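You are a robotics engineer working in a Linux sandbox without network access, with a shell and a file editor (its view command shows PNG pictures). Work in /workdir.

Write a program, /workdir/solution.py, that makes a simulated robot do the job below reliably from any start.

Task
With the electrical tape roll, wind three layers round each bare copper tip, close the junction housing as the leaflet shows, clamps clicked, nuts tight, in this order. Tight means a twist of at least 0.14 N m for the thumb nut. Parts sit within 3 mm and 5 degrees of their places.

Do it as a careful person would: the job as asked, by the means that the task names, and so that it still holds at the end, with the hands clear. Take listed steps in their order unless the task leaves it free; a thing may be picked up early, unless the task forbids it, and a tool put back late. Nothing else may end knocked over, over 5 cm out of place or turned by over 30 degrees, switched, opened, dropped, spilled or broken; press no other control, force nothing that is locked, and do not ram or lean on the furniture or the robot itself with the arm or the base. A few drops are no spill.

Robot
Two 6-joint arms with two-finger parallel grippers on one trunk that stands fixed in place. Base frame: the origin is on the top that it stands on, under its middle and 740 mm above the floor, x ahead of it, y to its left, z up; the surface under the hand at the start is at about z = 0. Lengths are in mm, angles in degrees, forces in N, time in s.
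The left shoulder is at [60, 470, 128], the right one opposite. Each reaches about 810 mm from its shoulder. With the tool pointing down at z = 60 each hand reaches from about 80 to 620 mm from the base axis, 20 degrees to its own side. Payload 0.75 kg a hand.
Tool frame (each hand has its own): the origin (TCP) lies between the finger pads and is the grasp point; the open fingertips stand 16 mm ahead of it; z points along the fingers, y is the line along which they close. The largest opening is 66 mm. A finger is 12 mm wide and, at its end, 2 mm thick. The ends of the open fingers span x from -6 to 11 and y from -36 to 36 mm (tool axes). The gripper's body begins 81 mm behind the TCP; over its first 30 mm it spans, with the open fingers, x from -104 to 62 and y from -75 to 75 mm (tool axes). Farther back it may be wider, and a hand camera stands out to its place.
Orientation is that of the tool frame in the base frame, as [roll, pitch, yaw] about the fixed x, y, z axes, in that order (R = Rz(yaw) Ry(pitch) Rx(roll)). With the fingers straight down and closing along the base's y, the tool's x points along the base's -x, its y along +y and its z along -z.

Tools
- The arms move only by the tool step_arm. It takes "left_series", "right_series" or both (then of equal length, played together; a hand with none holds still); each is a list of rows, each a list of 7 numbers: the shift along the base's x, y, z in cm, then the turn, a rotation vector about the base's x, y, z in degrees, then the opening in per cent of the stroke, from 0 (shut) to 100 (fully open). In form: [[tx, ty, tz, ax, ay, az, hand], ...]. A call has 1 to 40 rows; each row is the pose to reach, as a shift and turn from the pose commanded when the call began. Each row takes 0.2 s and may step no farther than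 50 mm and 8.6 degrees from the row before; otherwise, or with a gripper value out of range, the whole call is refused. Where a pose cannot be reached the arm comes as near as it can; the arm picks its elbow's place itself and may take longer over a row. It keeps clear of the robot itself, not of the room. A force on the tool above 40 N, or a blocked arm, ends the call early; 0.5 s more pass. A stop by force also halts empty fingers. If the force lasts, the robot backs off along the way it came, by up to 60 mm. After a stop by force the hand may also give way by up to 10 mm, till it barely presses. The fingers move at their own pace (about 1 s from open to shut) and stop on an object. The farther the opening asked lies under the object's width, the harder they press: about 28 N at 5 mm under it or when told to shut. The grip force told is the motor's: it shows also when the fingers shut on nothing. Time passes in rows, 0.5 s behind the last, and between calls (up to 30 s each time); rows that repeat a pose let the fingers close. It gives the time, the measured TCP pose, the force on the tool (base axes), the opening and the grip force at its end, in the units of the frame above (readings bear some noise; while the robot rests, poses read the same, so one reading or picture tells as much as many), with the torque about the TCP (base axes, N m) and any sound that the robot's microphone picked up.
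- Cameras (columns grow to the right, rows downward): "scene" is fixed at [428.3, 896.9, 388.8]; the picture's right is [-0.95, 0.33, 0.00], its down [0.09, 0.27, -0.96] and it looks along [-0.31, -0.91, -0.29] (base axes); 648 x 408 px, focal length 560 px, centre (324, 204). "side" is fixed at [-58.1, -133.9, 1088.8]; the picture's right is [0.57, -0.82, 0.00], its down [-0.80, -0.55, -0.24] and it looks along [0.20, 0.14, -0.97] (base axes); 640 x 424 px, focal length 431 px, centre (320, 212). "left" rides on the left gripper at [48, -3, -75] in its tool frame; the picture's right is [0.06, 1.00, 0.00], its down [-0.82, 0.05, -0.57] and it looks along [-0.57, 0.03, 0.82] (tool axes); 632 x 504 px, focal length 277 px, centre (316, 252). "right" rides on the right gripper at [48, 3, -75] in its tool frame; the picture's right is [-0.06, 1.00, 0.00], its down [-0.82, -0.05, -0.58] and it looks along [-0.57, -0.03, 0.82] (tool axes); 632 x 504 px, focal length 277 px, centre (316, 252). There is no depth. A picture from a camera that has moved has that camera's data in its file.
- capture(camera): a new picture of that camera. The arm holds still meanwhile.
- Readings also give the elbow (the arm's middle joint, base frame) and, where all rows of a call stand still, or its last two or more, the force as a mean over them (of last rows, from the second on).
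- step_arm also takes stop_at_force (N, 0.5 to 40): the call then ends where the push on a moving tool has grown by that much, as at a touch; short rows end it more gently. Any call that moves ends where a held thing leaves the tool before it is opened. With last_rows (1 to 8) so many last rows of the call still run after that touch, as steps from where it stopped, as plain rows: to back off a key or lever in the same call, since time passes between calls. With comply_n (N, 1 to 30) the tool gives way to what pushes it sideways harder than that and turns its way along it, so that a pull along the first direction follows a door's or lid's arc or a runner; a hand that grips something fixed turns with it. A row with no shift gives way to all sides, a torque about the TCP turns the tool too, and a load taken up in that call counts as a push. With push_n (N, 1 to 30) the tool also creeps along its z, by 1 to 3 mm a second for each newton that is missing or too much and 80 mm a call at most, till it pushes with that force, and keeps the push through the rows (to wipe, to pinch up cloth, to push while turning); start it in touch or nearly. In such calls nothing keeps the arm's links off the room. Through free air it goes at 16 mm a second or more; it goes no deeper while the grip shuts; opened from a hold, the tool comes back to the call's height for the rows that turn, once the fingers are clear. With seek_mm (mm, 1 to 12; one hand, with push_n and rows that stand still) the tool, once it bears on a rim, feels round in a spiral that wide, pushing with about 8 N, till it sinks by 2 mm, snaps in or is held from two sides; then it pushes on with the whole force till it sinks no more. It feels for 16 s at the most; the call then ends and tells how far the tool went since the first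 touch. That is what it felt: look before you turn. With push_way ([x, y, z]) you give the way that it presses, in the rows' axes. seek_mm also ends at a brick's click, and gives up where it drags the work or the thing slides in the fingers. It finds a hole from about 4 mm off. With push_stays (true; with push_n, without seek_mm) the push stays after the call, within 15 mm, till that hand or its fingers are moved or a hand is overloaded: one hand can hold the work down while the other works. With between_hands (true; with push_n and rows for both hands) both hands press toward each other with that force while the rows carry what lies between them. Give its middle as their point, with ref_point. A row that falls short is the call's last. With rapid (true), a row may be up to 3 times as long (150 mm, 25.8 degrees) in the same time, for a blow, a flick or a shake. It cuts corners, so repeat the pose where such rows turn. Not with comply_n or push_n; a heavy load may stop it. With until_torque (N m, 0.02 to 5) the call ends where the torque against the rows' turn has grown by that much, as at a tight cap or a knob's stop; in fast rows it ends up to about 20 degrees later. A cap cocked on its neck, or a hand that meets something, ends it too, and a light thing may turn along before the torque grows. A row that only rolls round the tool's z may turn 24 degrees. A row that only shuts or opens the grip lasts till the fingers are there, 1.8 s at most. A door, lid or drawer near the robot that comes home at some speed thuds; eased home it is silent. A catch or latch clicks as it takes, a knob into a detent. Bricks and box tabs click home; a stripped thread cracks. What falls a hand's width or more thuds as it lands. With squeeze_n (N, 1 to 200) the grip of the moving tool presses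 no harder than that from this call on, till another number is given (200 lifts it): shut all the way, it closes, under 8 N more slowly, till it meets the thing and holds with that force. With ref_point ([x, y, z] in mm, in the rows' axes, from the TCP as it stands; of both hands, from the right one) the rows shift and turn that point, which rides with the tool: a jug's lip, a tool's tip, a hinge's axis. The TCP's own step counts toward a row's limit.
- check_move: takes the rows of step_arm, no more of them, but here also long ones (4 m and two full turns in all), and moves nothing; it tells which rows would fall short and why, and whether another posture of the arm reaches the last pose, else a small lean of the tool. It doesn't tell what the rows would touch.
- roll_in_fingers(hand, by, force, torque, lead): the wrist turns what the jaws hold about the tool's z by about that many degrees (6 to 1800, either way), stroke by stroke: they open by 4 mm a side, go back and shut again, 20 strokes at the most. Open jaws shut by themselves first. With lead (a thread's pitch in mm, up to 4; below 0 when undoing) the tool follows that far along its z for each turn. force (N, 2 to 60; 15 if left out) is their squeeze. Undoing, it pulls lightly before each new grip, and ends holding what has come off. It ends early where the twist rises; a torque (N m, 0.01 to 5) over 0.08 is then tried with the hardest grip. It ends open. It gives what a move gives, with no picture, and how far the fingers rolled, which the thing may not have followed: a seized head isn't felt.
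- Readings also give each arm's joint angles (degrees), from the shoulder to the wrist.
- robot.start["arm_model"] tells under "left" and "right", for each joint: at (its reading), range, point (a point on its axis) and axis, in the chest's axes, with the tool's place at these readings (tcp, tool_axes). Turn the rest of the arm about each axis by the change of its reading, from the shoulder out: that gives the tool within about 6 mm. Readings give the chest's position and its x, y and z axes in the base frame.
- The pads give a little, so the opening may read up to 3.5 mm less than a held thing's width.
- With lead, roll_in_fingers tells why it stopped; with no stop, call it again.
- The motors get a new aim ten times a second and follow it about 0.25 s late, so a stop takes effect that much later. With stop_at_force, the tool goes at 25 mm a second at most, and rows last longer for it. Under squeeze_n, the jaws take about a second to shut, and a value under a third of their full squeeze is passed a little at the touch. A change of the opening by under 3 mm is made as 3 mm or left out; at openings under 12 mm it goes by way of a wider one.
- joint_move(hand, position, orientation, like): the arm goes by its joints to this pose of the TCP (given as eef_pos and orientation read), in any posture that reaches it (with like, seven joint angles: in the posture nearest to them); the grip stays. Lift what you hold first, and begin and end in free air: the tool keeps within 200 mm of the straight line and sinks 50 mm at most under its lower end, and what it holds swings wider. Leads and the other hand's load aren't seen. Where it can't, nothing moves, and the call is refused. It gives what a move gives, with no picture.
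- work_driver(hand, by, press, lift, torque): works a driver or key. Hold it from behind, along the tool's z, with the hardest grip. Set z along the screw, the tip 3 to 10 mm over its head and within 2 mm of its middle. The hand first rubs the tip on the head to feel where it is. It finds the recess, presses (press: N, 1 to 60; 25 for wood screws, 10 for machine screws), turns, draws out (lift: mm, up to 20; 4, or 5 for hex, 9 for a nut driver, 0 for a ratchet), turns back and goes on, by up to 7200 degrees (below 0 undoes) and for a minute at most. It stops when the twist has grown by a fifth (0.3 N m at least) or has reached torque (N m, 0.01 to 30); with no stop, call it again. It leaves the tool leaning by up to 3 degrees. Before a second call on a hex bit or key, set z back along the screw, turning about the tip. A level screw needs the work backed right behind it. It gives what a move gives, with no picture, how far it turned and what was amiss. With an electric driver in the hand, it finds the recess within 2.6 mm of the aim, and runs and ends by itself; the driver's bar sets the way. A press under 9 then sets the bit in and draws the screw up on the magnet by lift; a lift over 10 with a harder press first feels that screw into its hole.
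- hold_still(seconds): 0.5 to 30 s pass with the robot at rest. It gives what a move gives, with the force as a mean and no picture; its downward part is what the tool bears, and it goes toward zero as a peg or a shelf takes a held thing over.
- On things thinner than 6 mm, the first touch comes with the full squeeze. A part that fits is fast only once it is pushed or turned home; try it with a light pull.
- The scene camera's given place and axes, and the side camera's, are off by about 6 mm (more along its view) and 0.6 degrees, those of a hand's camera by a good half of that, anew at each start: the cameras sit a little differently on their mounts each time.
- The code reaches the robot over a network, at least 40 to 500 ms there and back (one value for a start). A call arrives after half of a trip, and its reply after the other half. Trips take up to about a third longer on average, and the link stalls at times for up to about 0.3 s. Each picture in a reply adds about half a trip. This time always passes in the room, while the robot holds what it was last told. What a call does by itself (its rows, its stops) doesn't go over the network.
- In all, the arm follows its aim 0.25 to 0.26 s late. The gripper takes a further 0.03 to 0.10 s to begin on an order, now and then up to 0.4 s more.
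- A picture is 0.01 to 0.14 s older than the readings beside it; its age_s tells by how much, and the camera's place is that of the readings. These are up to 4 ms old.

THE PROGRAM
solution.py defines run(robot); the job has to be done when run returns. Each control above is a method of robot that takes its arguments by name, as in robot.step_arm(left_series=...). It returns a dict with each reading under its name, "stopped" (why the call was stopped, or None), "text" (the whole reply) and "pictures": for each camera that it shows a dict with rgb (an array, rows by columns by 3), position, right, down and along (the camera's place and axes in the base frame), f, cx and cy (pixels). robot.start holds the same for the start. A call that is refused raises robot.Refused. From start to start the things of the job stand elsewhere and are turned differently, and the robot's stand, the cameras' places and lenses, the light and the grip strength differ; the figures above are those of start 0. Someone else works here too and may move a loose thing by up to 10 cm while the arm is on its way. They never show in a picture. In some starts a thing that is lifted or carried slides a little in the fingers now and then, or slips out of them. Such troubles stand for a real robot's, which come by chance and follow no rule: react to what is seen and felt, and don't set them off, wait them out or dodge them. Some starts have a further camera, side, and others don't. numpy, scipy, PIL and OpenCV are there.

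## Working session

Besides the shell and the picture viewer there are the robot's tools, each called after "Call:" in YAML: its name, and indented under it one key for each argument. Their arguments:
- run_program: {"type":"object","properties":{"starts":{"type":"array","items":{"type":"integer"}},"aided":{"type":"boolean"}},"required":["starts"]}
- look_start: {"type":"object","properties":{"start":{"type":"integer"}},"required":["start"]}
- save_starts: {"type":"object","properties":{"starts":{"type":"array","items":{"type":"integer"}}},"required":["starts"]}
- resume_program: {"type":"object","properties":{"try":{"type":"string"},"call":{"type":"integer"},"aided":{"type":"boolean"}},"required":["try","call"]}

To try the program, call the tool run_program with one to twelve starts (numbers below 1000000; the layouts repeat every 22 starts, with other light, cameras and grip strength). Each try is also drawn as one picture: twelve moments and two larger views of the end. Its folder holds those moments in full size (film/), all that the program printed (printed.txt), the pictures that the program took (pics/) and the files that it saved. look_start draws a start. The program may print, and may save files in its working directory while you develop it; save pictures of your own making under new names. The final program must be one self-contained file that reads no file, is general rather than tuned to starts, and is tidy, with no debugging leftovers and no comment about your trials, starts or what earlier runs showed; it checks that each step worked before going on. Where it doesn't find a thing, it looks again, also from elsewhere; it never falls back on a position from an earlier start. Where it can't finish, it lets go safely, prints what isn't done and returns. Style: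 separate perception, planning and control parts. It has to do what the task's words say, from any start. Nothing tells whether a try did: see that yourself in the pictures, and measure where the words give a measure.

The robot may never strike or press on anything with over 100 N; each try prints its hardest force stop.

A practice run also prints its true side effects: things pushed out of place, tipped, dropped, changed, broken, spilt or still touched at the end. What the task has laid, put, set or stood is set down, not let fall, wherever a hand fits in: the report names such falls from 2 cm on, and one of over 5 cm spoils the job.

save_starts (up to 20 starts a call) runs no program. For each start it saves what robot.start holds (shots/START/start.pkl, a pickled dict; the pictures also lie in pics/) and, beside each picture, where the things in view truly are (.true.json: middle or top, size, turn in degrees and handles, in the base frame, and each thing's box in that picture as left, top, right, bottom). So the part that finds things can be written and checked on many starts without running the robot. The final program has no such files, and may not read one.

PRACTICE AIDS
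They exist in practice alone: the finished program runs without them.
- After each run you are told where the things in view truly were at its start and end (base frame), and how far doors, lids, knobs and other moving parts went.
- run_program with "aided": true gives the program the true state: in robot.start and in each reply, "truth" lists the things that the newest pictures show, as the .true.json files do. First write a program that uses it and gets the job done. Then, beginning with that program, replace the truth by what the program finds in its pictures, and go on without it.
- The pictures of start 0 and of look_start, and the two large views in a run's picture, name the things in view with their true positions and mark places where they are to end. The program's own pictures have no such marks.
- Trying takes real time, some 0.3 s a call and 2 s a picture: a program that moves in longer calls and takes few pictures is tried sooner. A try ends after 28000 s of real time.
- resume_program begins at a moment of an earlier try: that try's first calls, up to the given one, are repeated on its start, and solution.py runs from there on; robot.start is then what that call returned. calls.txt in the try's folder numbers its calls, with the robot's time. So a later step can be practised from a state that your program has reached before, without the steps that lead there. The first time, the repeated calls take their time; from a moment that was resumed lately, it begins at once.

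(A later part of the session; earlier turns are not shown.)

```bash
cd /workdir && ls && wc -l src/*.py dev/*.py && cat build.sh && cat dev/head.py dev/x0.py
```

```text
__pycache__
build.sh
dev
pics
runs
shots
solution.py
src
start0
tools.py
   156 src/00_geometry.py
   318 src/10_perception.py
   276 src/14_parts.py
    31 src/16_joints.py
    76 src/18_errors.py
   345 src/20_planning.py
   273 src/30_control.py
   352 src/40_workbench.py
   263 src/90_job.py
    29 dev/ba.py
    28 dev/base0.py
    55 dev/collect005.py
     7 dev/cp.py
    20 dev/det.py
    13 dev/dims.py
     7 dev/ed.py
    50 dev/fake.py
    69 dev/fing.py
    47 dev/fric.py
    87 dev/geo.py
   118 dev/head.py
    71 dev/head_old.py
    16 dev/held.py
    18 dev/kin.py
    30 dev/kin2.py
    36 dev/kin3.py
    30 dev/lib.py
    38 dev/plans.py
    15 dev/tmap.py
    31 dev/tri.py
    15 dev/wind.py
     5 dev/x0.py
    33 dev/x1.py
    12 dev/x10.py
    54 dev/x2.py
    49 dev/x3.py
    72 dev/x4.py
     9 dev/x5.py
    72 dev/x6.py
    63 dev/x7.py
    20 dev/x8.py
    23 dev/x9.py
  3332 total
#!/bin/bash
cd /workdir
if [ -z "$1" ]; then cat src/*.py > solution.py; else cat src/*.py dev/head.py "$@" > solution.py; fi
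python -m py_compile solution.py


# ---- development harness
import pickle, time, traceback, sys, resource
np.set_printoptions(suppress=True, linewidth=170, precision=1)
LOG=[];TRACE=[];B=[None];CALLS=[];JOB=[None];AIDED=[False]
def note(*a): TRACE.append(' '.join(str(x) for x in a))
def caller(skip=('look','play','send','follow','go','move','sight_housing','wrapped','route','<genexpr>')):
    f=sys._getframe(2);o=[]
    while f and len(o)<2:
        if f.f_code.co_name not in skip: o.append(f.f_code.co_name)
        f=f.f_back
    return '<'.join(o)
_look=Arm.look
def look(self,tag=''):
    v=_look(self);H=B[0].scene.housing if B[0] and B[0].scene else Pose()
    v.entry=dict(hand=self.name,tag=tag or sys._getframe(1).f_code.co_name,by=caller(),rgb=cv2.imencode('.png',v.rgb)[1].tobytes(),f=v.f,cx=v.centre[0]+.5,cy=v.centre[1]+.5,tool=(v.tool.p,v.tool.R),mount=(v.mount.p,v.mount.R),table=np.median(self.table_colours,axis=0),gap=v.gap,q=self.q.copy(),parts=[],housing=None,H=(H.p,H.R))
    LOG.append(v.entry);note('#%d'%(len(LOG)-1),self.name[0],v.entry['by'],self.pose.p,'t',self.reply['clock']);return v
Arm.look=look
_update=Arm.update
def update(self,v):
    v=_update(self,v)
    if hasattr(v,'entry'): v.entry.update(tool=(v.tool.p,v.tool.R),mount=(v.mount.p,v.mount.R))
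    return v
Arm.update=update
_take=Arm.take_readings
def take(self,reply):
    _take(self,reply)
    known=('clock','left_','right_','left joints','right joints','chest','stops so far')
    extra=[l for l in reply['text'].split('\n') if l.strip() and not l.startswith(known)] if 'pictures' not in reply or not reply['pictures'] else []
    CALLS.append((self.name,reply['clock'],self.q.copy(),self.force,self.moment,self.gap))
    if extra: note('  >>',reply['clock'],self.name[0],' | '.join(extra)[:330])
Arm.take_readings=take
_play=Arm.play
def play(self,twists,**o):
    try: return _play(self,twists,**o)
    finally: note('  .',self.reply['clock'],self.name[0],caller(),len(twists),self.pose.p,'F',self.force,'g',self.gap,o or '')
Arm.play=play
_fp=fit_part
def fit_part(view,kind,guess,spread,on_table=True):
    p,f=_fp(view,kind,guess,spread,on_table)
    if sys._getframe(1).f_code.co_name!='detect_parts':
        note('   fit',kind.name,'' if on_table else 'off',f.x,'%.2f'%f.support,f.count)
        c=view.camera.inv()@p;view.entry['parts'].append((kind.name,c.p,c.R,(guess.p,guess.R),spread,on_table))
    return p,f
_fh=fit_tool_to_housing
def fit_tool_to_housing(view,housing,spread,covered=False):
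    f=_fh(view,housing,spread,covered);note('   housing',np.array2string(f.x,precision=2),'%.2f'%f.support,f.count)
    c=(view.tool.moved(f.x)@view.mount).inv()@housing;view.entry['housing']=(c.p,c.R,f.support,f.count,f.information,spread,covered);return f
_pc=plan_carry
def plan_carry(scene,arms,part,errand):
    t=time.time();p=_pc(scene,arms,part,errand)
    note('plan',part.kind.name,part.pose.p,'->',round(float(p.rating),1),p.arm.name,'direct' if p.direct else 'stop',p.goal and p.goal.p,p.grasp.width,p.start and (p.start@p.grasp.tool).R[:,2],p.goal and (p.goal@p.grasp.tool).R[:,2],'%.1fs'%(time.time()-t))
    return p
def traced(name,fmt=lambda r:r):
    f=globals()[name]
    def wrapped(*a,**k):
        r=f(*a,**k);note('   ',name,fmt(r));return r
    globals()[name]=wrapped
traced('bare_copper');traced('joint_angle')
_stock=Workbench.take_stock
def take_stock(self,views):
    _stock(self,views);note('STOCK H',self.scene.housing.p,round(self.scene.housing.yaw,1),[(p.kind.name,p.pose.p,p.pose.R[2].round()) for p in self.scene.loose])
Workbench.take_stock=take_stock
WIND=[]
_follow=Arm.follow
def follow(self,poses,touching=False,**o):
    q0=self.q;st=self.friction.state.copy();r=_follow(self,poses,touching,**o)
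    if self.tether is not None:
        d=self.carried.p-self.tether;e=self.pose.p-poses[-1].p
        note('   orbit %.0f r %.1f z %.1f'%(bearing(d),np.hypot(*d[:2]),d[2]),'e',e)
        WIND.append(dict(q0=q0,q=self.q,want=self.errors.joints_for(poses[-1]),aim=self.chain.joints(self.aim),sag=self.sag(self.q),lev=self.levers(self.q),d=d,state=st,t=self.reply['clock']))
    return r
Arm.follow=follow
def things(r):
    t=r['truth']; return t if isinstance(t,list) else t['things']
def thing(r,name): return [t for t in things(r) if name in t['name']]
def tr(name,cam='scene'):
    return AIDED[0] and [(t['centre'],t.get('tilt'),t.get('yaw')) for t in thing(B[0].arms[0].robot.capture(camera=cam),name)]
def say(a,tag): note(tag,a.pose.p,'F',a.force,'M',np.array2string(a.moment,precision=2),'gap',a.gap)
def clock(): return max(a.reply['clock'] for a in B[0].arms)
def dump():
    pickle.dump(LOG,open('log.pkl','wb'));open('trace.txt','w').write('\n'.join(TRACE));pickle.dump(CALLS,open('calls.pkl','wb'));pickle.dump(WIND,open('wind.pkl','wb'))
_steps=Job.steps
def steps(self):
    JOB[0]=self;B[0]=self.bench
    def wrap_step(k,name,step):
        def wrapped():
            note('STEP',name,clock(),time.strftime('%H:%M:%S'),resource.getrusage(0).ru_maxrss//1024,'MB')
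            if k and not any(a.held for a in B[0].arms): checkpoint(str(k))
            try: step()
            except Exception as e: note('TROUBLE',name,repr(e),clock());raise
            finally: open('trace.txt','w').write('\n'.join(TRACE))
        return wrapped
    return [(n,wrap_step(k,n,s)) for k,(n,s) in enumerate(_steps(self)) if k in WANT]
Job.steps=steps
WANT=range(99)
_run=run
def run(robot):
    AIDED[0]='truth' in robot.start
    try: _run(robot)
    except Exception: print(traceback.format_exc()[-900:])
    finally: dump()
class _P(pickle.Pickler):
    def persistent_id(self,o):
        if B[0] and o is B[0].arms[0].robot: return 'robot'
        if isinstance(o,(type,Kind)) :
            for k,v in globals().items():
                if v is o and (not isinstance(o,type) or o.__module__==__name__): return k
def checkpoint(name):
    for a in B[0].arms: a.reply={k:v for k,v in a.reply.items() if k!='pictures'}
    _P(open('cp_%s.pkl'%name,'wb')).dump(JOB[0].__dict__)
def restore(robot,path):
    class U(pickle.Unpickler):
        def persistent_load(self,k): return robot if k=='robot' else globals()[k]
    state=U(open(path,'rb')).load()
    for a in state['bench'].arms: a.take_readings(robot.start)
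    return state
_tighten=Job.tighten
def tighten(self,arm,part):
    q=len(CALLS);r=_tighten(self,arm,part)
    note('TIGHTEN',r,'z',part.pose.p[2].round(1),[round(float(-c[4][2]*-1),2) for c in CALLS[q:]][-12:],tr('nut',arm.name));return r
Job.tighten=tighten
```

```bash
cd /workdir && cat src/90_job.py
```

```text
# ======================================================================================
# The job
# ======================================================================================

class Job:
    """The steps of the job. Each one checks its result, and can be begun anew after a trouble."""

    ATTEMPTS = 4
    LAYERS, OVERLAP = 3, 0.5        # turns of tape
    TAPE_OVERHANG = 2.0             # by which the tape is wider than the copper, on each side
    TEAR_OFF = (90.0, 140.0)        # the lifts that tear the tape
    STROKE_START, STROKE = -150.0, 300.0        # of the last joint, when it turns a nut
    TIGHT, SURELY_TIGHT = 0.27, 0.42            # N m as read, the joint's friction included

    def __init__(self, robot):
        self.bench, self.refusal = Workbench(robot), robot.Refused
        self.begun_nuts = {}        # for each end, the arm that went to its stud and the nut's pose

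    @property
    def scene(self):
        return self.bench.scene

    def steps(self):
        ends = {1: "left", -1: "right"}
        return ([("finding the housing and the parts", self.bench.get_bearings)]
                + [(f"taping the {ends[side]} tip", partial(self.tape, side)) for side in ends]
                + [("putting the roll back", self.put_roll_back)]
                + [(f"bending the {ends[side]} joint", partial(self.bend, side)) for side in ends]
                + [(f"the {ends[side]} clamp", partial(self.clamp, side)) for side in ends]
                + [("the cover", self.cover)]
                + [(f"the {ends[side]} nut", partial(self.nut, side)) for side in ends])

    def attempt(self, name, step):
        """Do a step; after a trouble free the hands, look again and begin it anew."""
        for again in range(self.ATTEMPTS):
            try:
                if again and self.bench.has_bearings:
                    self.bench.free_hands()
                    self.bench.look_again()
                step()
                return True
            except (Trouble, self.refusal) as trouble:
                print(f"Trouble with {name}: {trouble}")
        return False

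    # ---- Tape

    def holder(self):
        return next((arm for arm in self.bench.arms if arm.held), None)

    def tape(self, side):
        arm = self.holder()
        errand = taping_errand(self.scene, (1, -1))
        if not arm:
            arm, _ = self.bench.fetch(errand)
        _, level = best_pose(self.scene, arm, arm.held.part, arm.held.grasp, errand.goals,
                             errand.shifts)
        tip = Pose(copper(self.scene, side), level.R)
        start = touching_side(arm, arm.placing(tip), tip.p)
        for _ in range(2):
            self.stick_on(arm, tip, start)
            arm.tether = tip.p
            try:
                covered = self.wind(arm, self.scene.end(side), tip, start)
            finally:
                arm.tether = None
                for rise in self.TEAR_OFF if arm.held else ():
                    arm.go(lifted(arm, arm.pose, rise), 70, touching=True)
            if covered:
                return
        raise Trouble("the tape does not cover the copper")

    def stick_on(self, arm, tip, start):
        """Press the roll's rim on the copper."""
        outward = heading(start)
        self.bench.travel(arm, arm.placing(tip.shifted(ORBIT * outward + Z * 40)), within=3)
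        self.bench.look_at_held(arm)
        self.bench.align(arm, tip.shifted((ROLL.half[0] + 12) * outward), 0.8)
        arm.go(arm.placing(tip.shifted((ROLL.half[0] - 1) * outward)), 12, touching=True)

    def wind(self, arm, end, tip, start):
        """Circle the tip until both ends of the copper have had their layers.
        Returns whether the tape is seen to cover it."""
        def swing(angles):
            stopped = arm.follow([arm.placing(tip.shifted(ORBIT * heading(a))) for a in angles])
            if stopped:
                raise Trouble(f"the roll was held up: {stopped}")

        for _ in range(3):
            swing([start] * 2)
        layers = np.zeros(2)
        for angle in range(15, 360 * (self.LAYERS + 2), 15):
            swing(start - angle + np.array([10, 5, 0]))
            too_high = arm.carried.p[2] - tip.p[2]
            layers += (np.array([too_high, -too_high]) < self.TAPE_OVERHANG) * 15 / 360
            if layers.min() >= self.LAYERS + self.OVERLAP:
                return True
            if angle % 90 == 0:
                view = self.bench.look_at_held(arm)
                if angle == 720 and bare_copper(view, end):
                    return False
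        return layers.min() >= self.LAYERS

    def put_roll_back(self):
        bench, arm, home = self.bench, self.holder(), self.bench.homes[ROLL]
        if arm and not bench.set_down_at_one_of(arm, [home]):
            if not bench.set_down_at_one_of(arm, alike(ROLL, home)):
                bench.put_aside(arm)
        roll = bench.loose(ROLL)[0]
        if np.linalg.norm(roll.pose.p - home.p) > 15:
            bench.set_down(*bench.fetch(Errand(ROLL, alike(ROLL, home))))

    # ---- Joints, clamps and cover

    def bend(self, side):
        """Push a joint over into the box, with the hand of its own side."""
        bench, end = self.bench, self.scene.end(side)
        arm = next(arm for arm in bench.arms if arm.side == side)
        poses = [pusher(end, side, angle) for angle in np.linspace(-14, 103, 32)]
        arm.grip(arm.STROKE)
        bench.travel(arm, poses[0].shifted(Z * 60))
        bench.sight_housing(arm)
        arm.grip(0)
        arm.move(poses[0], 50, within=1.5)
        bench.sight_housing(arm)
        arm.move(poses[0], 50, within=1.5)
        arm.follow(poses[1:], touching=True)
        arm.go(arm.pose.shifted(Z * 60), 50)
        arm.grip(arm.STROKE)
        if (joint_angle(bench.sight_housing(arm), end) or 0) < 78:
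            raise Trouble("the joint does not lie flat")
        self.scene.upright.discard(side)

    def put_on(self, kind, seat, pins):
        """Fetch a part, slip it over its pins and leave it there."""
        bench = self.bench
        arm, seat = bench.fetch(Errand(kind, alike(kind, seat)))
        part = arm.held.part
        for each in bench.arms:
            each.sounds.clear()
        bench.slip_on(arm, seat, pins)
        bench.let_go(arm)
        bench.count_as_fitted(part, seat)
        bench.confirm(arm, part)
        return part

    def clamp(self, side):
        seat = self.scene.end(side) @ Pose((0, PIN_Y, BOARD[2] + CLAMP.half[2]))
        part = self.bench.part_at(CLAMP, seat) or self.put_on(CLAMP, seat, PIN_TOP - BOARD[2])
        for _ in range(2):
            self.bench.press_on(part, 30)
            if any(re.search("snap|click", sound) for arm in self.bench.arms for sound in arm.sounds):
                return
        raise Trouble("the clamp does not click")

    def cover(self):
        bench, seat = self.bench, self.scene.housing @ Pose(Z * (BOX[2] + COVER.half[2]))
        if bench.part_at(COVER, seat):
            return
        # The cover hides the housing, so the empty hand takes its bearings there beforehand.
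        plan = plan_carry(self.scene, bench.arms, bench.loose(COVER)[0],
                          Errand(COVER, alike(COVER, seat)))
        if plan.direct and plan.rating > 0:
            plan.arm.grip(plan.arm.STROKE)
            bench.travel(plan.arm, (plan.goal @ plan.grasp.tool).shifted(Z * 14), within=2)
            bench.sight_housing(plan.arm)
        self.put_on(COVER, seat, STUD_TOP - BOX[2])

    # ---- Nuts

    def nut(self, side):
        bench = self.bench
        part = side in self.begun_nuts and self.nut_on_stud(*self.begun_nuts[side])
        if not part:
            top = self.scene.end(side) @ Pose((0, STUD_Y, STUD_TOP + NUT.half[2]))
            arm, top = bench.fetch(Errand(NUT, alike(NUT, top), GRASPS[NUT][:1]))
            part = arm.held.part
            self.begun_nuts[side] = arm, min((top @ turn for turn in turns(5)), key=lambda pose: abs(
                arm.chain.joints(arm.placing(pose))[5] - self.STROKE_START))
            self.start_thread(*self.begun_nuts[side])
        arm, top = self.begun_nuts[side]
        arm.held = None
        bench.count_as_fitted(part, top.shifted(-Z * 2))
        self.run_down(arm, part, top)
        bench.let_go(arm, 40)
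        part.pose = top.shifted(-Z * THREAD_LENGTH)
        bench.confirm(arm, part)

    def nut_on_stud(self, arm, top):
        """The nut that an earlier attempt has left on this stud, or None."""
        part = Part(NUT, top.shifted(-Z * THREAD_LENGTH / 2))
        arm.grip(45)
        self.bench.travel(arm, (top @ GRASPS[NUT][0].tool).shifted(Z * 22), within=2)
        self.bench.sight_housing(arm)
        return part if self.bench.measure_fitted(arm, part) else None

    def start_thread(self, arm, top):
        """Turn the held nut onto its stud until it stands a light pull."""
        self.bench.travel(arm, arm.placing(top.shifted(Z * 35)), within=2)
        self.bench.look_at_held(arm)
        for _ in range(3):
            self.bench.lower_onto(arm, top, 3)
            arm.roll(self.STROKE, 60)
            before = arm.pose
            arm.go(before.shifted(Z * 8), 20, touching=True)
            if arm.pose.p[2] < before.p[2] + 4:
                arm.go(before, 20, touching=True)
                return
            arm.go(before.shifted(Z * 20), 30)
            arm.roll(-self.STROKE, 110)
        raise Trouble("the nut does not take the thread")

    def regrip(self, arm, part, squeeze):
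        """Open, turn back and take the nut anew where it is seen."""
        arm.grip(32)
        arm.roll(self.STROKE_START - arm.q[5], 115)
        seen = self.bench.measure_fitted(arm, part) or part.pose
        part.pose = part.pose.shifted(Z * (seen.p[2] - part.pose.p[2]) / 2)
        arm.move(grasp_at((*seen.p[:2], part.pose.p[2]), (2, 0, 10.5),
                          pointing_down(arm.pose.yaw + 180)), 20, within=1.2)
        arm.grip(0, squeeze_n=squeeze)

    def run_down(self, arm, part, top):
        """Turn the nut stroke by stroke with a light grip, and tighten it where it stops."""
        seat = top.p[2] - THREAD_LENGTH
        for _ in range(14):
            self.regrip(arm, part, 12)
            before = arm.q[5]
            stopped = arm.roll(self.STROKE, 75, until_torque=0.06)
            sunk = THREAD_PITCH * (arm.q[5] - before) / 360
            part.pose = part.pose.shifted(-Z * min(sunk, part.pose.p[2] - seat))
            height = part.pose.p[2] - seat
            if height < (2.5 if stopped else 0.1) and self.tighten(arm, part):
                return
        raise Trouble("the nut does not come down")

    def tighten(self, arm, part):
        """Turn the nut on in small steps with the hardest grip, until the twist is high or the
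        nut's corners force the jaws open. Returns whether that came about."""
        self.regrip(arm, part, 200)
        narrowest, hardest = arm.gap, 0.0
        for _ in range(25):
            arm.roll(3, 15)
            narrowest = min(narrowest, arm.gap)
            hardest = max(hardest, -arm.moment @ arm.reading.R[:, 2])
            forced_open = arm.gap > narrowest + 0.8
            if hardest > (self.TIGHT if forced_open else self.SURELY_TIGHT):
                return True
        return False


def run(robot):
    job = Job(robot)
    steps = job.steps()
    for done, (name, step) in enumerate(steps):
        if not job.attempt(name, step):
            print("Not done:", ", ".join(name for name, _ in steps[done:]))
            break
    else:
        print("All steps are done.")
    job.attempt("drawing the hands back", job.bench.free_hands)
```

```bash
cd /workdir && cat src/40_workbench.py
```

```text
class Workbench:
    """Both arms and the scene: looking, travelling, picking up and setting down."""

    WANTED = {ROLL: 1, CLAMP: 2, COVER: 1, NUT: 2}

    def __init__(self, robot):
        self.arms = [Arm(robot, "left", 1), Arm(robot, "right", -1)]
        self.scene, self.has_bearings = None, False
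        self.homes = {}         # for each kind, where a part of it was first picked up
        self.viewpoints = itertools.cycle((0, 30, -20))

    # ---- Moving about

    @staticmethod
    def survey_pose(arm, y):
        return Pose((200, arm.side * y, 250), pointing_down(-90 * arm.side))

    def park_pose(self, arm):
        return self.survey_pose(arm, 400)

    def travel(self, arm, goal, within=None):
        """Bring one hand to a pose by a clear way, with the other hand parked."""
        for other in self.arms:
            if other is not arm and other.miss(self.park_pose(other)) > 30:
                self.route(other, self.park_pose(other))
        self.route(arm, goal, within)

    def route(self, arm, goal, within=None):
        route = [goal]
        if self.scene:
            points, ignore = hand_points(arm.gap), None
            if arm.held:
                part, half = arm.held.part, arm.held.part.kind.half
                points = np.vstack([points, arm.held.in_tool(box_points(-half, half, 12))])
                ignore = part
            route = plan_route(self.scene, arm, arm.pose, goal, points, ignore)
        for pose in route:
            if pose is goal or arm.miss(pose) > 8:
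                arm.move(pose, 130 if arm.held else 220, within if pose is goal else None)

    def park(self):
        for arm in sorted(self.arms, key=lambda each: each.pose.p[2]):
            self.route(arm, self.park_pose(arm))

    # ---- Looking

    def sweep(self, arm, offset):
        views = []
        for y in (590, 470, 350, 230, 110, 0):
            self.travel(arm, self.survey_pose(arm, y + abs(offset)).shifted(X * offset))
            views.append(arm.look())
        return views

    def get_bearings(self):
        """Calibrate cameras and arms, and find the housing and the loose parts."""
        self.scene, offset = None, next(self.viewpoints)
        for arm in sorted(self.arms, key=lambda each: -each.side * each.pose.p[1]):
            arm.errors = ArmErrors(arm.chain)
            arm.anchor()
            self.route(arm, self.park_pose(arm))
        views = {arm: self.sweep(arm, offset) for arm in self.arms}
        for arm in self.arms:
            mount, fit = fit_mount(views[arm])
            if fit.support < 0.74:
                raise Trouble(f"the {arm.name} camera does not show its fingers")
            arm.mount = mount
        found = [(*find_housing(arm.update(view)), arm, view)
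                 for arm in self.arms for view in views[arm][2:]]
        found.sort(key=lambda each: -each[0])
        if found[0][0] < 0.35:
            raise Trouble("the housing is not in sight")
        self.scene = Scene(found[0][1])
        for score, _, arm, view in found:
            if score > 0.3:
                arm.sight_housing(arm.update(view), self.scene.housing)
        for arm in self.arms[::-1]:
            self.calibrate(arm)
        left, right = (arm.errors.shoulder() for arm in self.arms)
        middle = np.mean([arm.chain.shoulder for arm in self.arms], axis=0)
        change = lying(*middle[:2]) @ lying(*(left + right)[:2] / 2, bearing(left - right) - 90).inv()
        self.scene.housing = change @ self.scene.housing
        for arm in self.arms:
            arm.errors.change_frame(change)
        self.take_stock([arm.update(view) for arm in self.arms for view in views[arm]])
        self.has_bearings = True

    def calibrate(self, arm):
        """Look at the housing from several sides and heights."""
        seen = 0
        for x, y, z, yaw, pitch in ((50, 50, 170, 20, 10), (10, 40, 150, -20, -14),
                                    (20, 110, 150, -60, 20), (-10, 110, 145, -110, 0),
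                                    (0, 190, 130, -90, -25)):
            goal = Pose(self.scene.housing.p + (x, y * arm.side, z),
                        pointing_down(yaw * arm.side, pitch))
            goal = max((goal.shifted(Y * arm.side * nearer) for nearer in range(0, 81, 10)),
                       key=lambda pose: min(arm.margin(pose), 6))
            self.travel(arm, goal)
            seen += arm.sight_housing(arm.look(), self.scene.housing)
        if seen < 3:
            raise Trouble(f"the {arm.name} camera does not make out the housing")

    def take_stock(self, views):
        """Set the scene's loose parts, and its map of the rest, by these views."""
        scene = self.scene
        sightings = sorted((each for view in views for each in detect_parts(view, scene.level_at)),
                           key=lambda each: -each.score)
        scene.loose = []
        for _, kind, pose in sightings:
            known = scene.fitted + scene.loose
            if (sum(part.kind is kind for part in known) < self.WANTED[kind]
                    and all(np.linalg.norm((part.pose.p - pose.p)[:2]) > 18 for part in known)):
                scene.loose.append(Part(kind, pose))
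        scene.table = TableMap()
        for view in views:
            for part in scene.loose:
                hide_part(view, part.kind, part.pose, 8)
            for pose, half in scene.solids():
                view.hide(view.camera.inv()(pose(box_points(half * (-1, -1, 0), half, 1000))), 6)
            scene.table.add(view)
        scene.table.settle()

    def loose(self, kind):
        """The parts of this kind that are not fitted yet; looks again if there is none."""
        for looks_left in (2, 1, 0):
            parts = [part for part in self.scene.loose if part.kind is kind]
            if parts:
                return parts
            if looks_left:
                self.look_again()
        raise Trouble(f"no loose {kind.name} is in sight")

    def look_again(self):
        """Take stock anew, from other places than the last time."""
        views, offset = [], next(self.viewpoints)
        for arm in self.arms:
            self.travel(arm, self.park_pose(arm))
            arm.grip(arm.STROKE)
            views += self.sweep(arm, offset)
        self.take_stock(views)

    def sight_housing(self, arm):
        view = arm.look()
        arm.sight_housing(view, self.scene.housing, self.scene.covered)
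        return view

    def track(self, arm, part):
        """Measure a part from close by; whether it is about where it was thought to be."""
        view = arm.look()
        pose, fit = fit_part(view, part.kind, part.pose, spread_of(5, 5, 3, 0.8, 0.8, 5))
        if fit.support > 0.45 and fit.count > 40 and outline_contrast(view, part.kind, pose) > 0.25:
            part.pose = levelled(pose, part.pose)
            return True
        return False

    def look_at_held(self, arm, housing=True):
        """Measure how the held part sits in the fingers, and where the housing is."""
        view, held = arm.look(), arm.held
        axes = np.kron(np.eye(2), view.tool.R)
        (pose, fit), (slid, slid_fit) = (
            fit_part(view, held.part.kind, view.tool @ held.as_taken,
                     axes @ spread_of(*sigmas) @ axes.T, on_table=False)
            for sigmas in ((1.5, 0.5, 0.6, 1.5, 2, 1.5), (5, 1, 5, 3, 8, 3)))
        if slid_fit.support > max(0.6, fit.support + 0.12) and slid_fit.count > 30:
            arm.held = held._replace(in_tool=view.tool.inv() @ slid, as_taken=view.tool.inv() @ slid)
        elif fit.support > 0.55 and fit.count > 30:
            arm.held = held._replace(in_tool=view.tool.inv() @ pose)
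        if housing:
            hide_part(view, held.part.kind, arm.carried)
            arm.sight_housing(view, self.scene.housing, self.scene.covered)
        return view

    def measure_fitted(self, arm, part):
        """The pose in which a fitted part is seen near its own, or None."""
        view = arm.look()
        pose, fit = fit_part(view, part.kind, part.pose, spread_of(2, 2, 2.5, 1.5, 1.5, 2),
                             on_table=False)
        return pose if fit.support > 0.35 and fit.count > 25 else None

    def confirm(self, arm, part):
        """Make sure from above a fitted part that it sits in its place."""
        start = arm.pose
        for lift in (0, 25, 50):
            if lift:
                arm.move(start.shifted(Z * lift), 60)
                self.sight_housing(arm)
            pose = self.measure_fitted(arm, part)
            if pose and part.sits_at(pose):
                return pose
        self.scene.fitted.remove(part)
        raise Trouble(f"the {part.kind.name} does not sit in its place")

    # ---- Picking up and setting down

    def pick(self, part, plan):
        """Take a part as planned. Returns False if it is no longer there."""
        arm, grasp, part.pose = plan.arm, plan.grasp, plan.start
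        opening = min(grasp.width + PLAY, arm.STROKE)
        aside = backing_off(arm, part.pose @ grasp.tool, opening)

        def above(height):
            return (part.pose @ grasp.tool).shifted(aside + Z * height)

        arm.grip(opening)
        self.travel(arm, above(HOVER), within=3)
        if not self.track(arm, part) or np.linalg.norm(part.pose.p - plan.start.p) > 20:
            return False
        arm.move(above(24), 50, within=1)
        if not self.track(arm, part):
            return False
        arm.move(above(7), 50, within=0.7)
        arm.settle(above(0))
        if aside.any():
            arm.go(part.pose @ grasp.tool, 15, touching=True)
        arm.grip(0, squeeze_n=200)
        if abs(arm.gap + 1.5 - grasp.width) > 4:
            self.let_go(arm, opening)
            return False
        self.homes.setdefault(part.kind, part.pose)
        in_tool = arm.pose.inv() @ part.pose
        in_tool.p[1] = grasp.tool.inv().p[1]
        arm.held = Held(part, grasp, in_tool, in_tool, arm.gap)
        if aside.any():
            arm.go(arm.pose.shifted(aside + Z * 6), 20, touching=True)
        arm.go(arm.pose.shifted(Z * 25), 50)
        self.look_at_held(arm, housing=False)
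        return True

    def let_go(self, arm, opening=None):
        """Open the fingers and lift the hand straight up."""
        opening, arm.held = opening or min(arm.gap + PLAY, arm.STROKE), None
        arm.grip(opening)
        arm.go(arm.pose.shifted(Z * HOVER), 60)

    def set_down(self, arm, goal):
        part = arm.held.part
        goal = goal.shifted(backing_off(arm, arm.placing(goal), min(arm.gap + PLAY, arm.STROKE)))
        self.travel(arm, arm.placing(goal).shifted(Z * 25), within=3)
        self.look_at_held(arm)
        arm.move(arm.placing(goal).shifted(Z * 7), 50, within=1)
        arm.sink(arm.placing(goal), 6)
        part.pose = Pose((*arm.carried.p[:2], goal.p[2]), goal.R)
        self.let_go(arm)

    def set_down_at_one_of(self, arm, poses):
        """Set the held part down where the hand has most room; False if it has none."""
        rating, pose = best_pose(self.scene, arm, arm.held.part, arm.held.grasp, poses)
        if rating > -2:
            self.set_down(arm, pose)
        return rating > -2

    def put_aside(self, arm):
        part = arm.held.part
        spots = [pose for spot in stopovers(self.scene, part) for pose in alike(part.kind, spot)]
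        if not self.set_down_at_one_of(arm, spots):
            raise Trouble(f"no free spot for the {part.kind.name}")

    def free_hands(self):
        """Set down what a hand holds, and draw both hands back from the work."""
        for arm in self.arms:
            if arm.held:
                if arm.pose.p[2] < 150:
                    arm.go(arm.pose.shifted(Z * HOVER), 50, touching=True)
                self.put_aside(arm)
            elif arm.pose.p[2] < 120:
                self.let_go(arm)
        self.park()

    def fetch(self, errand):
        """Take a loose part so that it can go to the errand's goal, if need be by way of free
        spots. Returns the arm that holds it and the goal."""
        for _ in range(9):
            part, plan = max(((part, plan_carry(self.scene, self.arms, part, errand))
                              for part in self.loose(errand.kind)),
                             key=lambda each: each[1].rating + DETOUR * each[1].direct)
            if plan.rating < -2:
                raise Trouble(f"no room to take the {errand.kind.name}")
            if not self.pick(part, plan):
                self.look_again()
            elif plan.direct:
                return plan.arm, plan.goal
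            else:
                self.set_down(plan.arm, plan.goal)
        raise Trouble(f"could not get hold of the {errand.kind.name}")

    # ---- Fitting

    def align(self, arm, goal, within=0.6):
        """Bring the held part to a pose in free air, by sight."""
        for _ in range(3):
            arm.move(arm.placing(goal), 40, within)
            self.look_at_held(arm)
            if arm.miss(arm.placing(goal)) < within + 0.3:
                return

    def lower_onto(self, arm, touch, depth):
        """Lower the held part to the pose at which it meets its pins, and that much further."""
        self.align(arm, touch.shifted(Z * 7), 1.2)
        arm.move(arm.placing(touch.shifted(Z * 3)), 20, within=0.7)
        arm.go(arm.placing(touch.shifted(-Z * depth)), 15, touching=True)

    def slip_on(self, arm, seat, pins):
        """Slip the held part over pins of this height, down to its seat."""
        def on_top():
            return arm.carried.p[2] > seat.p[2] + pins - 4

        touch = seat.shifted(Z * pins)
        self.travel(arm, arm.placing(touch.shifted(Z * 22)), within=2)
        self.look_at_held(arm)
        for _ in range(4):
            self.lower_onto(arm, touch, 8)
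            if on_top():
                arm.press(5, 2)
            if on_top():
                arm.press(8, 1, seek_mm=4)
            if not on_top():
                arm.sink(arm.placing(seat), 4)
                if arm.carried.p[2] < seat.p[2] + 4:
                    return
            arm.go(arm.placing(touch.shifted(Z * 12)), 20, touching=True)
        raise Trouble(f"the {arm.held.part.kind.name} does not go onto its pins")

    def count_as_fitted(self, part, pose):
        def others(parts):
            return [each for each in parts if each is not part and (
                each.kind is not part.kind or np.linalg.norm(each.pose.p - pose.p) > 15)]

        part.pose = pose
        self.scene.loose, self.scene.fitted = others(self.scene.loose), others(self.scene.fitted)
        self.scene.fitted.append(part)

    def part_at(self, kind, seat):
        """The part of this kind that is known to sit at this seat, or None."""
        for part in self.scene.fitted + self.scene.loose:
            if part.kind is kind and any(map(part.sits_at, alike(kind, seat))):
                self.count_as_fitted(part, seat)
                return part
        return None

    def press_on(self, part, force):
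        """Press on the top of a fitted part with shut fingers."""
        arm, tool = plan_press(self.scene, self.arms, part.pose(Z * part.kind.half))
        arm.grip(arm.STROKE)
        self.travel(arm, tool.shifted(Z * 25), within=2)
        tool = tool.shifted((self.confirm(arm, part).p - part.pose.p) * (1, 1, 0))
        arm.grip(0)
        arm.move(tool.shifted(Z * 5), 40, within=1)
        arm.press(force, 3.6)
        arm.go(arm.pose.shifted(Z * HOVER), 40)
        arm.grip(arm.STROKE)
        self.confirm(arm, part)
```

```bash
cd /workdir && cat src/30_control.py src/18_errors.py
```

```text
# ======================================================================================
# Control
# ======================================================================================

Held = namedtuple("Held", "part grasp in_tool as_taken gap")


class Friction:
    """Learns by how much each joint's aim has to lead it, beyond its sag, before the joint
    moves: the middle and the half width of its dead band, and its give to the taut tape for
    each unit of the tape's lever."""

    def __init__(self):
        self.state = np.c_[np.zeros(6), [0.32, 0.58, 0.45, 0.12, 0.1, 0.26],
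                           [0.1, 0.02, 0.035, 0.145, 0.085, 0.0]]
        self.spread = np.array([spread_of(0.3, 0.08, 0.25 * give) for give in self.state[:, 2]])

    def reset(self):
        self.state[:, 0] = 0
        self.spread[:, 0, 0] += 0.1

    def lead(self, ways, levers=0):
        return self.state[:, 0] + ways * self.state[:, 1] + levers * self.state[:, 2]

    def learn(self, lead, ways, levers, moved):
        travel = np.abs(moved).max()
        self.spread += spread_of(0.03 + 0.01 * min(travel, 40), 0.006, 0)
        for i, way in enumerate(ways):
            edge, noise = lead[i], 0.11 + 0.015 * min(travel, 12)
            if way == 0 and abs(moved[i]) < 0.25:
                continue
            row = np.array([1.0, way or np.sign(moved[i]), levers[i]])
            if way and way * moved[i] < 0.06:
                edge = way * max(way * edge + 0.12, way * row @ self.state[i])
            gain = self.spread[i] @ row / (row @ self.spread[i] @ row + noise ** 2)
            self.state[i] += gain * (edge - row @ self.state[i])
            self.spread[i] -= np.outer(gain, row @ self.spread[i])
        self.state = np.clip(self.state, (-2.5, 0.06, -0.1), (2.5, 1.0, 1.0))


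class Arm:
    """One arm with its gripper and camera, moved in true poses."""

    ROW_TIME, ROW_SHIFT, ROW_TURN, CALL_ROWS = 0.2, 48.0, 8.3, 40
    STROKE = 66.1
    WEIGHTS = np.array([1.0, 1.0, 0.5, 0.7, 0.7, 1.2])      # of a miss in each axis
    SAG = np.array([0.0, 0.135, 0.19, 1.5, 0.7, 0.0])       # degrees for each N m of weight
    JERK = np.array([0.08, 0.1, 0.1, 0.13, 0.15, 0.1])      # by which a joint misses a small step

    def __init__(self, robot, name, side):
        self.robot, self.name, self.side = robot, name, side
        self.chain = Chain(side)
        self.errors = ArmErrors(self.chain)
        self.friction = Friction()
        self.take_readings(robot.start)
        self.aim = self.reading
        self.opening = self.STROKE
        self.held = None
        self.tether = None      # the tip to which the held roll's tape is stuck
        self.barred = []        # poses to which the robot would not go
        self.sounds = []
        picture = robot.start["pictures"][name]
        self.table_colours = [table_colour(picture)]
        axes = np.column_stack([picture["right"], picture["down"], picture["along"]])
        self.mount = self.reading.inv() @ Pose(picture["position"],
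                                               Rotation.from_matrix(axes).as_matrix())

    def take_readings(self, reply):
        self.reply = reply
        turn = Rotation.from_euler("xyz", reply[self.name + "_orientation"], degrees=True)
        self.reading = Pose(reply[self.name + "_eef_pos"], turn.as_matrix())
        self.q = self.chain.joints(self.reading)
        self.force = np.array(reply[self.name + "_ft_force"])
        self.moment = np.array(reply[self.name + "_moment"])
        self.gap = reply[self.name + "_finger_gap"]

    @property
    def pose(self):
        return self.errors.true_pose(self.q)

    def look(self):
        picture = self.robot.capture(camera=self.name)["pictures"][self.name]
        self.table_colours.append(table_colour(picture))
        table = np.median(self.table_colours, axis=0)
        return self.update(View(picture, table, self.pose, self.mount, self.gap, self.q))

    def update(self, view):
        """Give one of this arm's views the best known pose of its camera."""
        view.tool, view.mount = self.errors.true_pose(view.posture), self.mount
        view.hide_fingers()
        return view

    def take_reply(self, reply):
        self.take_readings(reply)
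        self.sounds += re.findall(r"heard: (.*)", reply["text"])

    def sag(self, q):
        return self.SAG * self.chain.gravity(q)

    def levers(self, q):
        """For each joint, by how many mm a degree of it draws the tape out."""
        if self.tether is None:
            return np.zeros(6)
        outward = self.errors.true_pose(q)(self.held.in_tool.p) - self.tether
        return unit(outward) @ self.chain.jacobian(q)[:3]

    def aim_for(self, q, ways=0):
        """The aim that brings the joints to q when they come these ways."""
        return self.chain.pose(q - self.sag(q) + self.friction.lead(ways, self.levers(q)))

    def anchor(self):
        """Give the robot an aim outright, at which the arm rests where it is: for a beginning,
        and after the robot has changed the aim by itself."""
        self.friction.reset()
        self.aim = self.aim_for(self.q)
        try:
            self.take_reply(self.robot.joint_move(
                hand=self.name, position=self.aim.p.tolist(),
                orientation=Rotation.from_matrix(self.aim.R).as_euler("xyz", degrees=True).tolist(),
                like=self.reply[self.name + "_joint angles"]))
        except self.robot.Refused:
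            self.aim = self.reading

    def play(self, twists, **options):
        """One call of rows, each a twist from the aim. Returns why it ended early, or None."""
        percent = float(np.clip(100 * self.opening / self.STROKE, 0, 100))
        series = [[*(twist * (0.1, 0.1, 0.1, 1, 1, 1)).tolist(), percent] for twist in twists]
        reply = self.robot.step_arm(**{self.name + "_series": series}, **options)
        self.take_reply(reply)
        self.aim = self.aim.moved(twists[-1])
        short = re.search(r"hand out of reach.*", reply["text"])
        if short:
            self.barred.append(self.aim)
        if self.held and self.gap < self.held.gap - 5:
            lost, self.held, self.tether = self.held.part, None, None
            self.anchor()
            raise Trouble(f"the {lost.kind.name} has left the fingers")
        if short or "push_n" in options or "commanded pose is now" in reply["text"]:
            self.anchor()
        return reply["stopped"] or (short and short.group())

    def send(self, aims, **options):
        """Pass through these aims, one a row where their steps allow that."""
        rows, last = [], self.aim
        for aim in aims:
            step = last.twist_to(aim)
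            parts = int(max(np.linalg.norm(step[:3]) / self.ROW_SHIFT,
                            np.linalg.norm(step[3:]) / self.ROW_TURN)) + 1
            rows += [last.moved(step * (k + 1) / parts) for k in range(parts)]
            last = aim
        for first in range(0, len(rows), self.CALL_ROWS):
            batch = rows[first:first + self.CALL_ROWS]
            stopped = self.play([self.aim.twist_to(row) for row in batch], **options)
            if stopped:
                return stopped
        return None

    def roll(self, angle, speed, **options):
        """Turn the last joint alone, clockwise for a positive angle."""
        count = int(np.ceil(abs(angle) / (speed * self.ROW_TIME)))
        axis = np.r_[0, 0, 0, self.aim.R[:, 2]]
        return self.play([axis * angle * min(k + 1, count) / count for k in range(count + 1)], **options)

    def follow(self, poses, touching=False, **options):
        """Pass through these true poses, one a row, leading each joint by its friction."""
        start = anchor = self.q
        ways, aims = np.zeros(6), []
        for pose in poses:
            q = self.errors.joints_for(pose)
            going = np.abs(q - anchor) > 0.03
            ways = np.where(going, np.sign(q - anchor), ways)
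            anchor = np.where(going, q, anchor)
            aims.append(self.aim_for(q, ways))
        stopped = self.send(aims + aims[-1:], **options)
        if not (stopped or touching):
            lead = self.chain.joints(self.aim) + self.sag(self.q) - self.q
            self.friction.learn(lead, ways, self.levers(self.q), self.q - start)
        return stopped

    def path(self, target, speed):
        """One pose a row along the straight way to the target, easing in and out."""
        start = self.pose
        length = max(np.linalg.norm(target.p - start.p),
                     3 * np.abs(self.chain.joints(target) - self.chain.joints(start)).max())
        count = max(1, int(np.ceil(1.5 * length / (speed * self.ROW_TIME))))
        return straight_path(self.chain, start, target,
                             0.5 - 0.5 * np.cos(np.pi * np.arange(1, count + 1) / count))

    def miss(self, target):
        twist = self.pose.twist_to(target) * self.WEIGHTS
        return max(np.linalg.norm(twist[:3]), np.linalg.norm(twist[3:]))

    def nearer(self, target):
        """A pose near the target that takes only those joints whose step outweighs its jerk."""
        miss = self.pose.twist_to(target) * self.WEIGHTS
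        jacobian = self.chain.jacobian(self.q) * self.WEIGHTS[:, None]
        options = []
        for joints in list(itertools.product((0, 1), repeat=6))[1:]:
            moving = jacobian * joints
            step = np.linalg.lstsq(moving, miss, rcond=None)[0]
            options.append((np.sum((miss - moving @ step) ** 2) + np.sum((moving * self.JERK) ** 2), step))
        return self.errors.true_pose(self.q + min(options, key=lambda each: each[0])[1])

    def margin(self, target):
        return self.chain.margin(self.errors.joints_for(target, rounds=1))

    def go(self, target, speed=150.0, within=None, **options):
        """Move to a true pose; with `within`, correct until the tool is that near.
        Returns why the move ended early, or None."""
        if self.margin(target) < 0:
            raise Trouble(f"the {self.name} arm does not reach {target.p.round()}")
        stopped = self.follow(self.path(target, speed), **options)
        for _ in range(7 if within else 0):
            if stopped or self.miss(target) < within:
                return stopped
            stopped = self.follow(self.path(self.nearer(target), 20.0), **options)
        if within and not stopped and self.miss(target) > within + 4:
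            self.friction.reset()
            return "it does not get to its aim"
        return stopped

    def settle(self, target):
        """Move slowly to a pose at which the tool may touch, making up once for a miss."""
        self.go(target, 20, touching=True)
        if self.miss(target) > 1.3:
            self.go(target.shifted(0.7 * np.clip(target.p - self.pose.p, -4, 4)), 20, touching=True)

    def sink(self, target, beyond):
        """Come straight down in small steps until something bears the tool, at most so far
        beyond the target. The steps are the smaller the stiffer the arm is."""
        lever = np.hypot(*(target.p - self.chain.shoulder)[:2])
        step = np.clip((lever / 200) ** 2, 1.0, 4.0)
        for height in np.arange(self.pose.p[2] - target.p[2] - step, -beyond - step, -step):
            stopped = self.go(target.shifted(Z * height), 20, touching=True)
            if stopped or (height < 3 and self.pose.p[2] - target.p[2] - height > 0.5 + step / 2):
                return

    def move(self, target, speed=150.0, within=None):
        """Move through free air."""
        stopped = self.go(target, speed, within)
        if stopped:
            raise Trouble(f"the {self.name} hand was held up: {stopped}")

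    @property
    def carried(self):
        """The pose of the held part."""
        return self.pose @ self.held.in_tool

    def placing(self, pose):
        """The tool's pose at which the held part has this pose."""
        return pose @ self.held.in_tool.inv()

    def grip(self, opening, **options):
        """Set the fingers' gap, with the joints at rest in the middle of their dead bands."""
        rows = 2 + int(abs(opening - self.gap) / 12)
        self.opening = opening
        return self.send([self.aim_for(self.q)] * rows, **options)

    def press(self, force, seconds, **options):
        """Push straight down with this force."""
        self.send([self.aim] * round(seconds / self.ROW_TIME), push_n=force, push_way=[0, 0, -1],
                  **options)

    def sight_housing(self, view, housing, covered=False):
        """Correct the arm's error model, and the view's pose, by the housing in the view."""
        fit = fit_tool_to_housing(view, housing, 4 * self.errors.spread(view.posture), covered)
        if fit.support < 0.6 or fit.count < 60:
            return False
        self.errors.add(view.posture, view.tool.moved(fit.x), fit.information)
        view.tool = self.errors.true_pose(view.posture)
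        return True


# ---- Where the hands truly are

class ArmErrors:
    """Learns how far the tool truly lies from its reading, as a Gaussian process over the
    joint angles, from views of the housing."""

    BASE = np.array([10.0, 10.0, 3.0, 1.0, 1.0, 2.5])
    LOCAL = np.array([0.6, 0.6, 0.5, 0.15, 0.15, 0.15])
    NOISE = np.array([0.2, 0.2, 0.2, 0.05, 0.05, 0.05])

    def __init__(self, chain):
        self.chain = chain
        self.postures, self.features, self.tools, self.noises = [], [], [], []

    def features_at(self, q):
        tool, jacobian = self.chain.pose(q), self.chain.jacobian(q)
        base = np.eye(6)
        base[:3, 3:] = np.radians(np.cross(np.eye(3), tool.p - self.chain.shoulder)).T
        return np.hstack([2 * jacobian, base * self.BASE,
                          np.kron(np.eye(2), tool.R) * (1.5, 1.5, 1.5, 0.7, 0.7, 0.7),
                          jacobian * self.chain.gravity(q) * (0, 0.3, 0.5, 2, 2, 2),
                          0.7 * jacobian * np.sin(np.radians(q)),
                          0.7 * jacobian * np.cos(np.radians(q))])

    def covariance_with(self, q, features):
        near = np.exp(-0.5 * np.square((np.array(self.postures) - q) / 18).sum(1))
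        return (features @ np.vstack(self.features).T
                + np.kron(near, np.diag(self.LOCAL ** 2)))

    def add(self, q, tool, information):
        self.postures.append(q)
        self.features.append(self.features_at(q))
        self.tools.append(tool)
        self.noises.append(np.linalg.inv(information + 1e-4 * np.eye(6)) + np.diag(self.NOISE ** 2))
        self.solve()

    def change_frame(self, change):
        self.tools = [change @ tool for tool in self.tools]
        self.solve()

    def solve(self):
        joint = np.vstack([self.covariance_with(*each)
                           for each in zip(self.postures, self.features)])
        self.inverse = np.linalg.inv(joint + block_diag(*self.noises))
        self.weights = self.inverse @ np.concatenate(
            [self.chain.pose(q).twist_to(tool) for q, tool in zip(self.postures, self.tools)])

    def shoulder(self):
        """Where the arm's shoulder seems to be."""
        shift = np.vstack(self.features)[:, 6:9].T @ self.weights * self.BASE[:3]
        return self.chain.shoulder + shift

    def twist(self, q):
        if not self.postures:
            return np.zeros(6)
        return self.covariance_with(q, self.features_at(q)) @ self.weights

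    def spread(self, q):
        features = self.features_at(q)
        spread = features @ features.T + np.diag(self.LOCAL ** 2 + self.NOISE ** 2)
        if self.postures:
            shared = self.covariance_with(q, features)
            spread -= shared @ self.inverse @ shared.T
        return spread

    def true_pose(self, q):
        return self.chain.pose(q).moved(self.twist(q))

    def joints_for(self, pose, rounds=3):
        """The joint readings at which the tool truly has this pose."""
        q = self.chain.joints(pose)
        for _ in range(rounds):
            q = self.chain.joints(pose.moved(-self.twist(q)))
        return q
```

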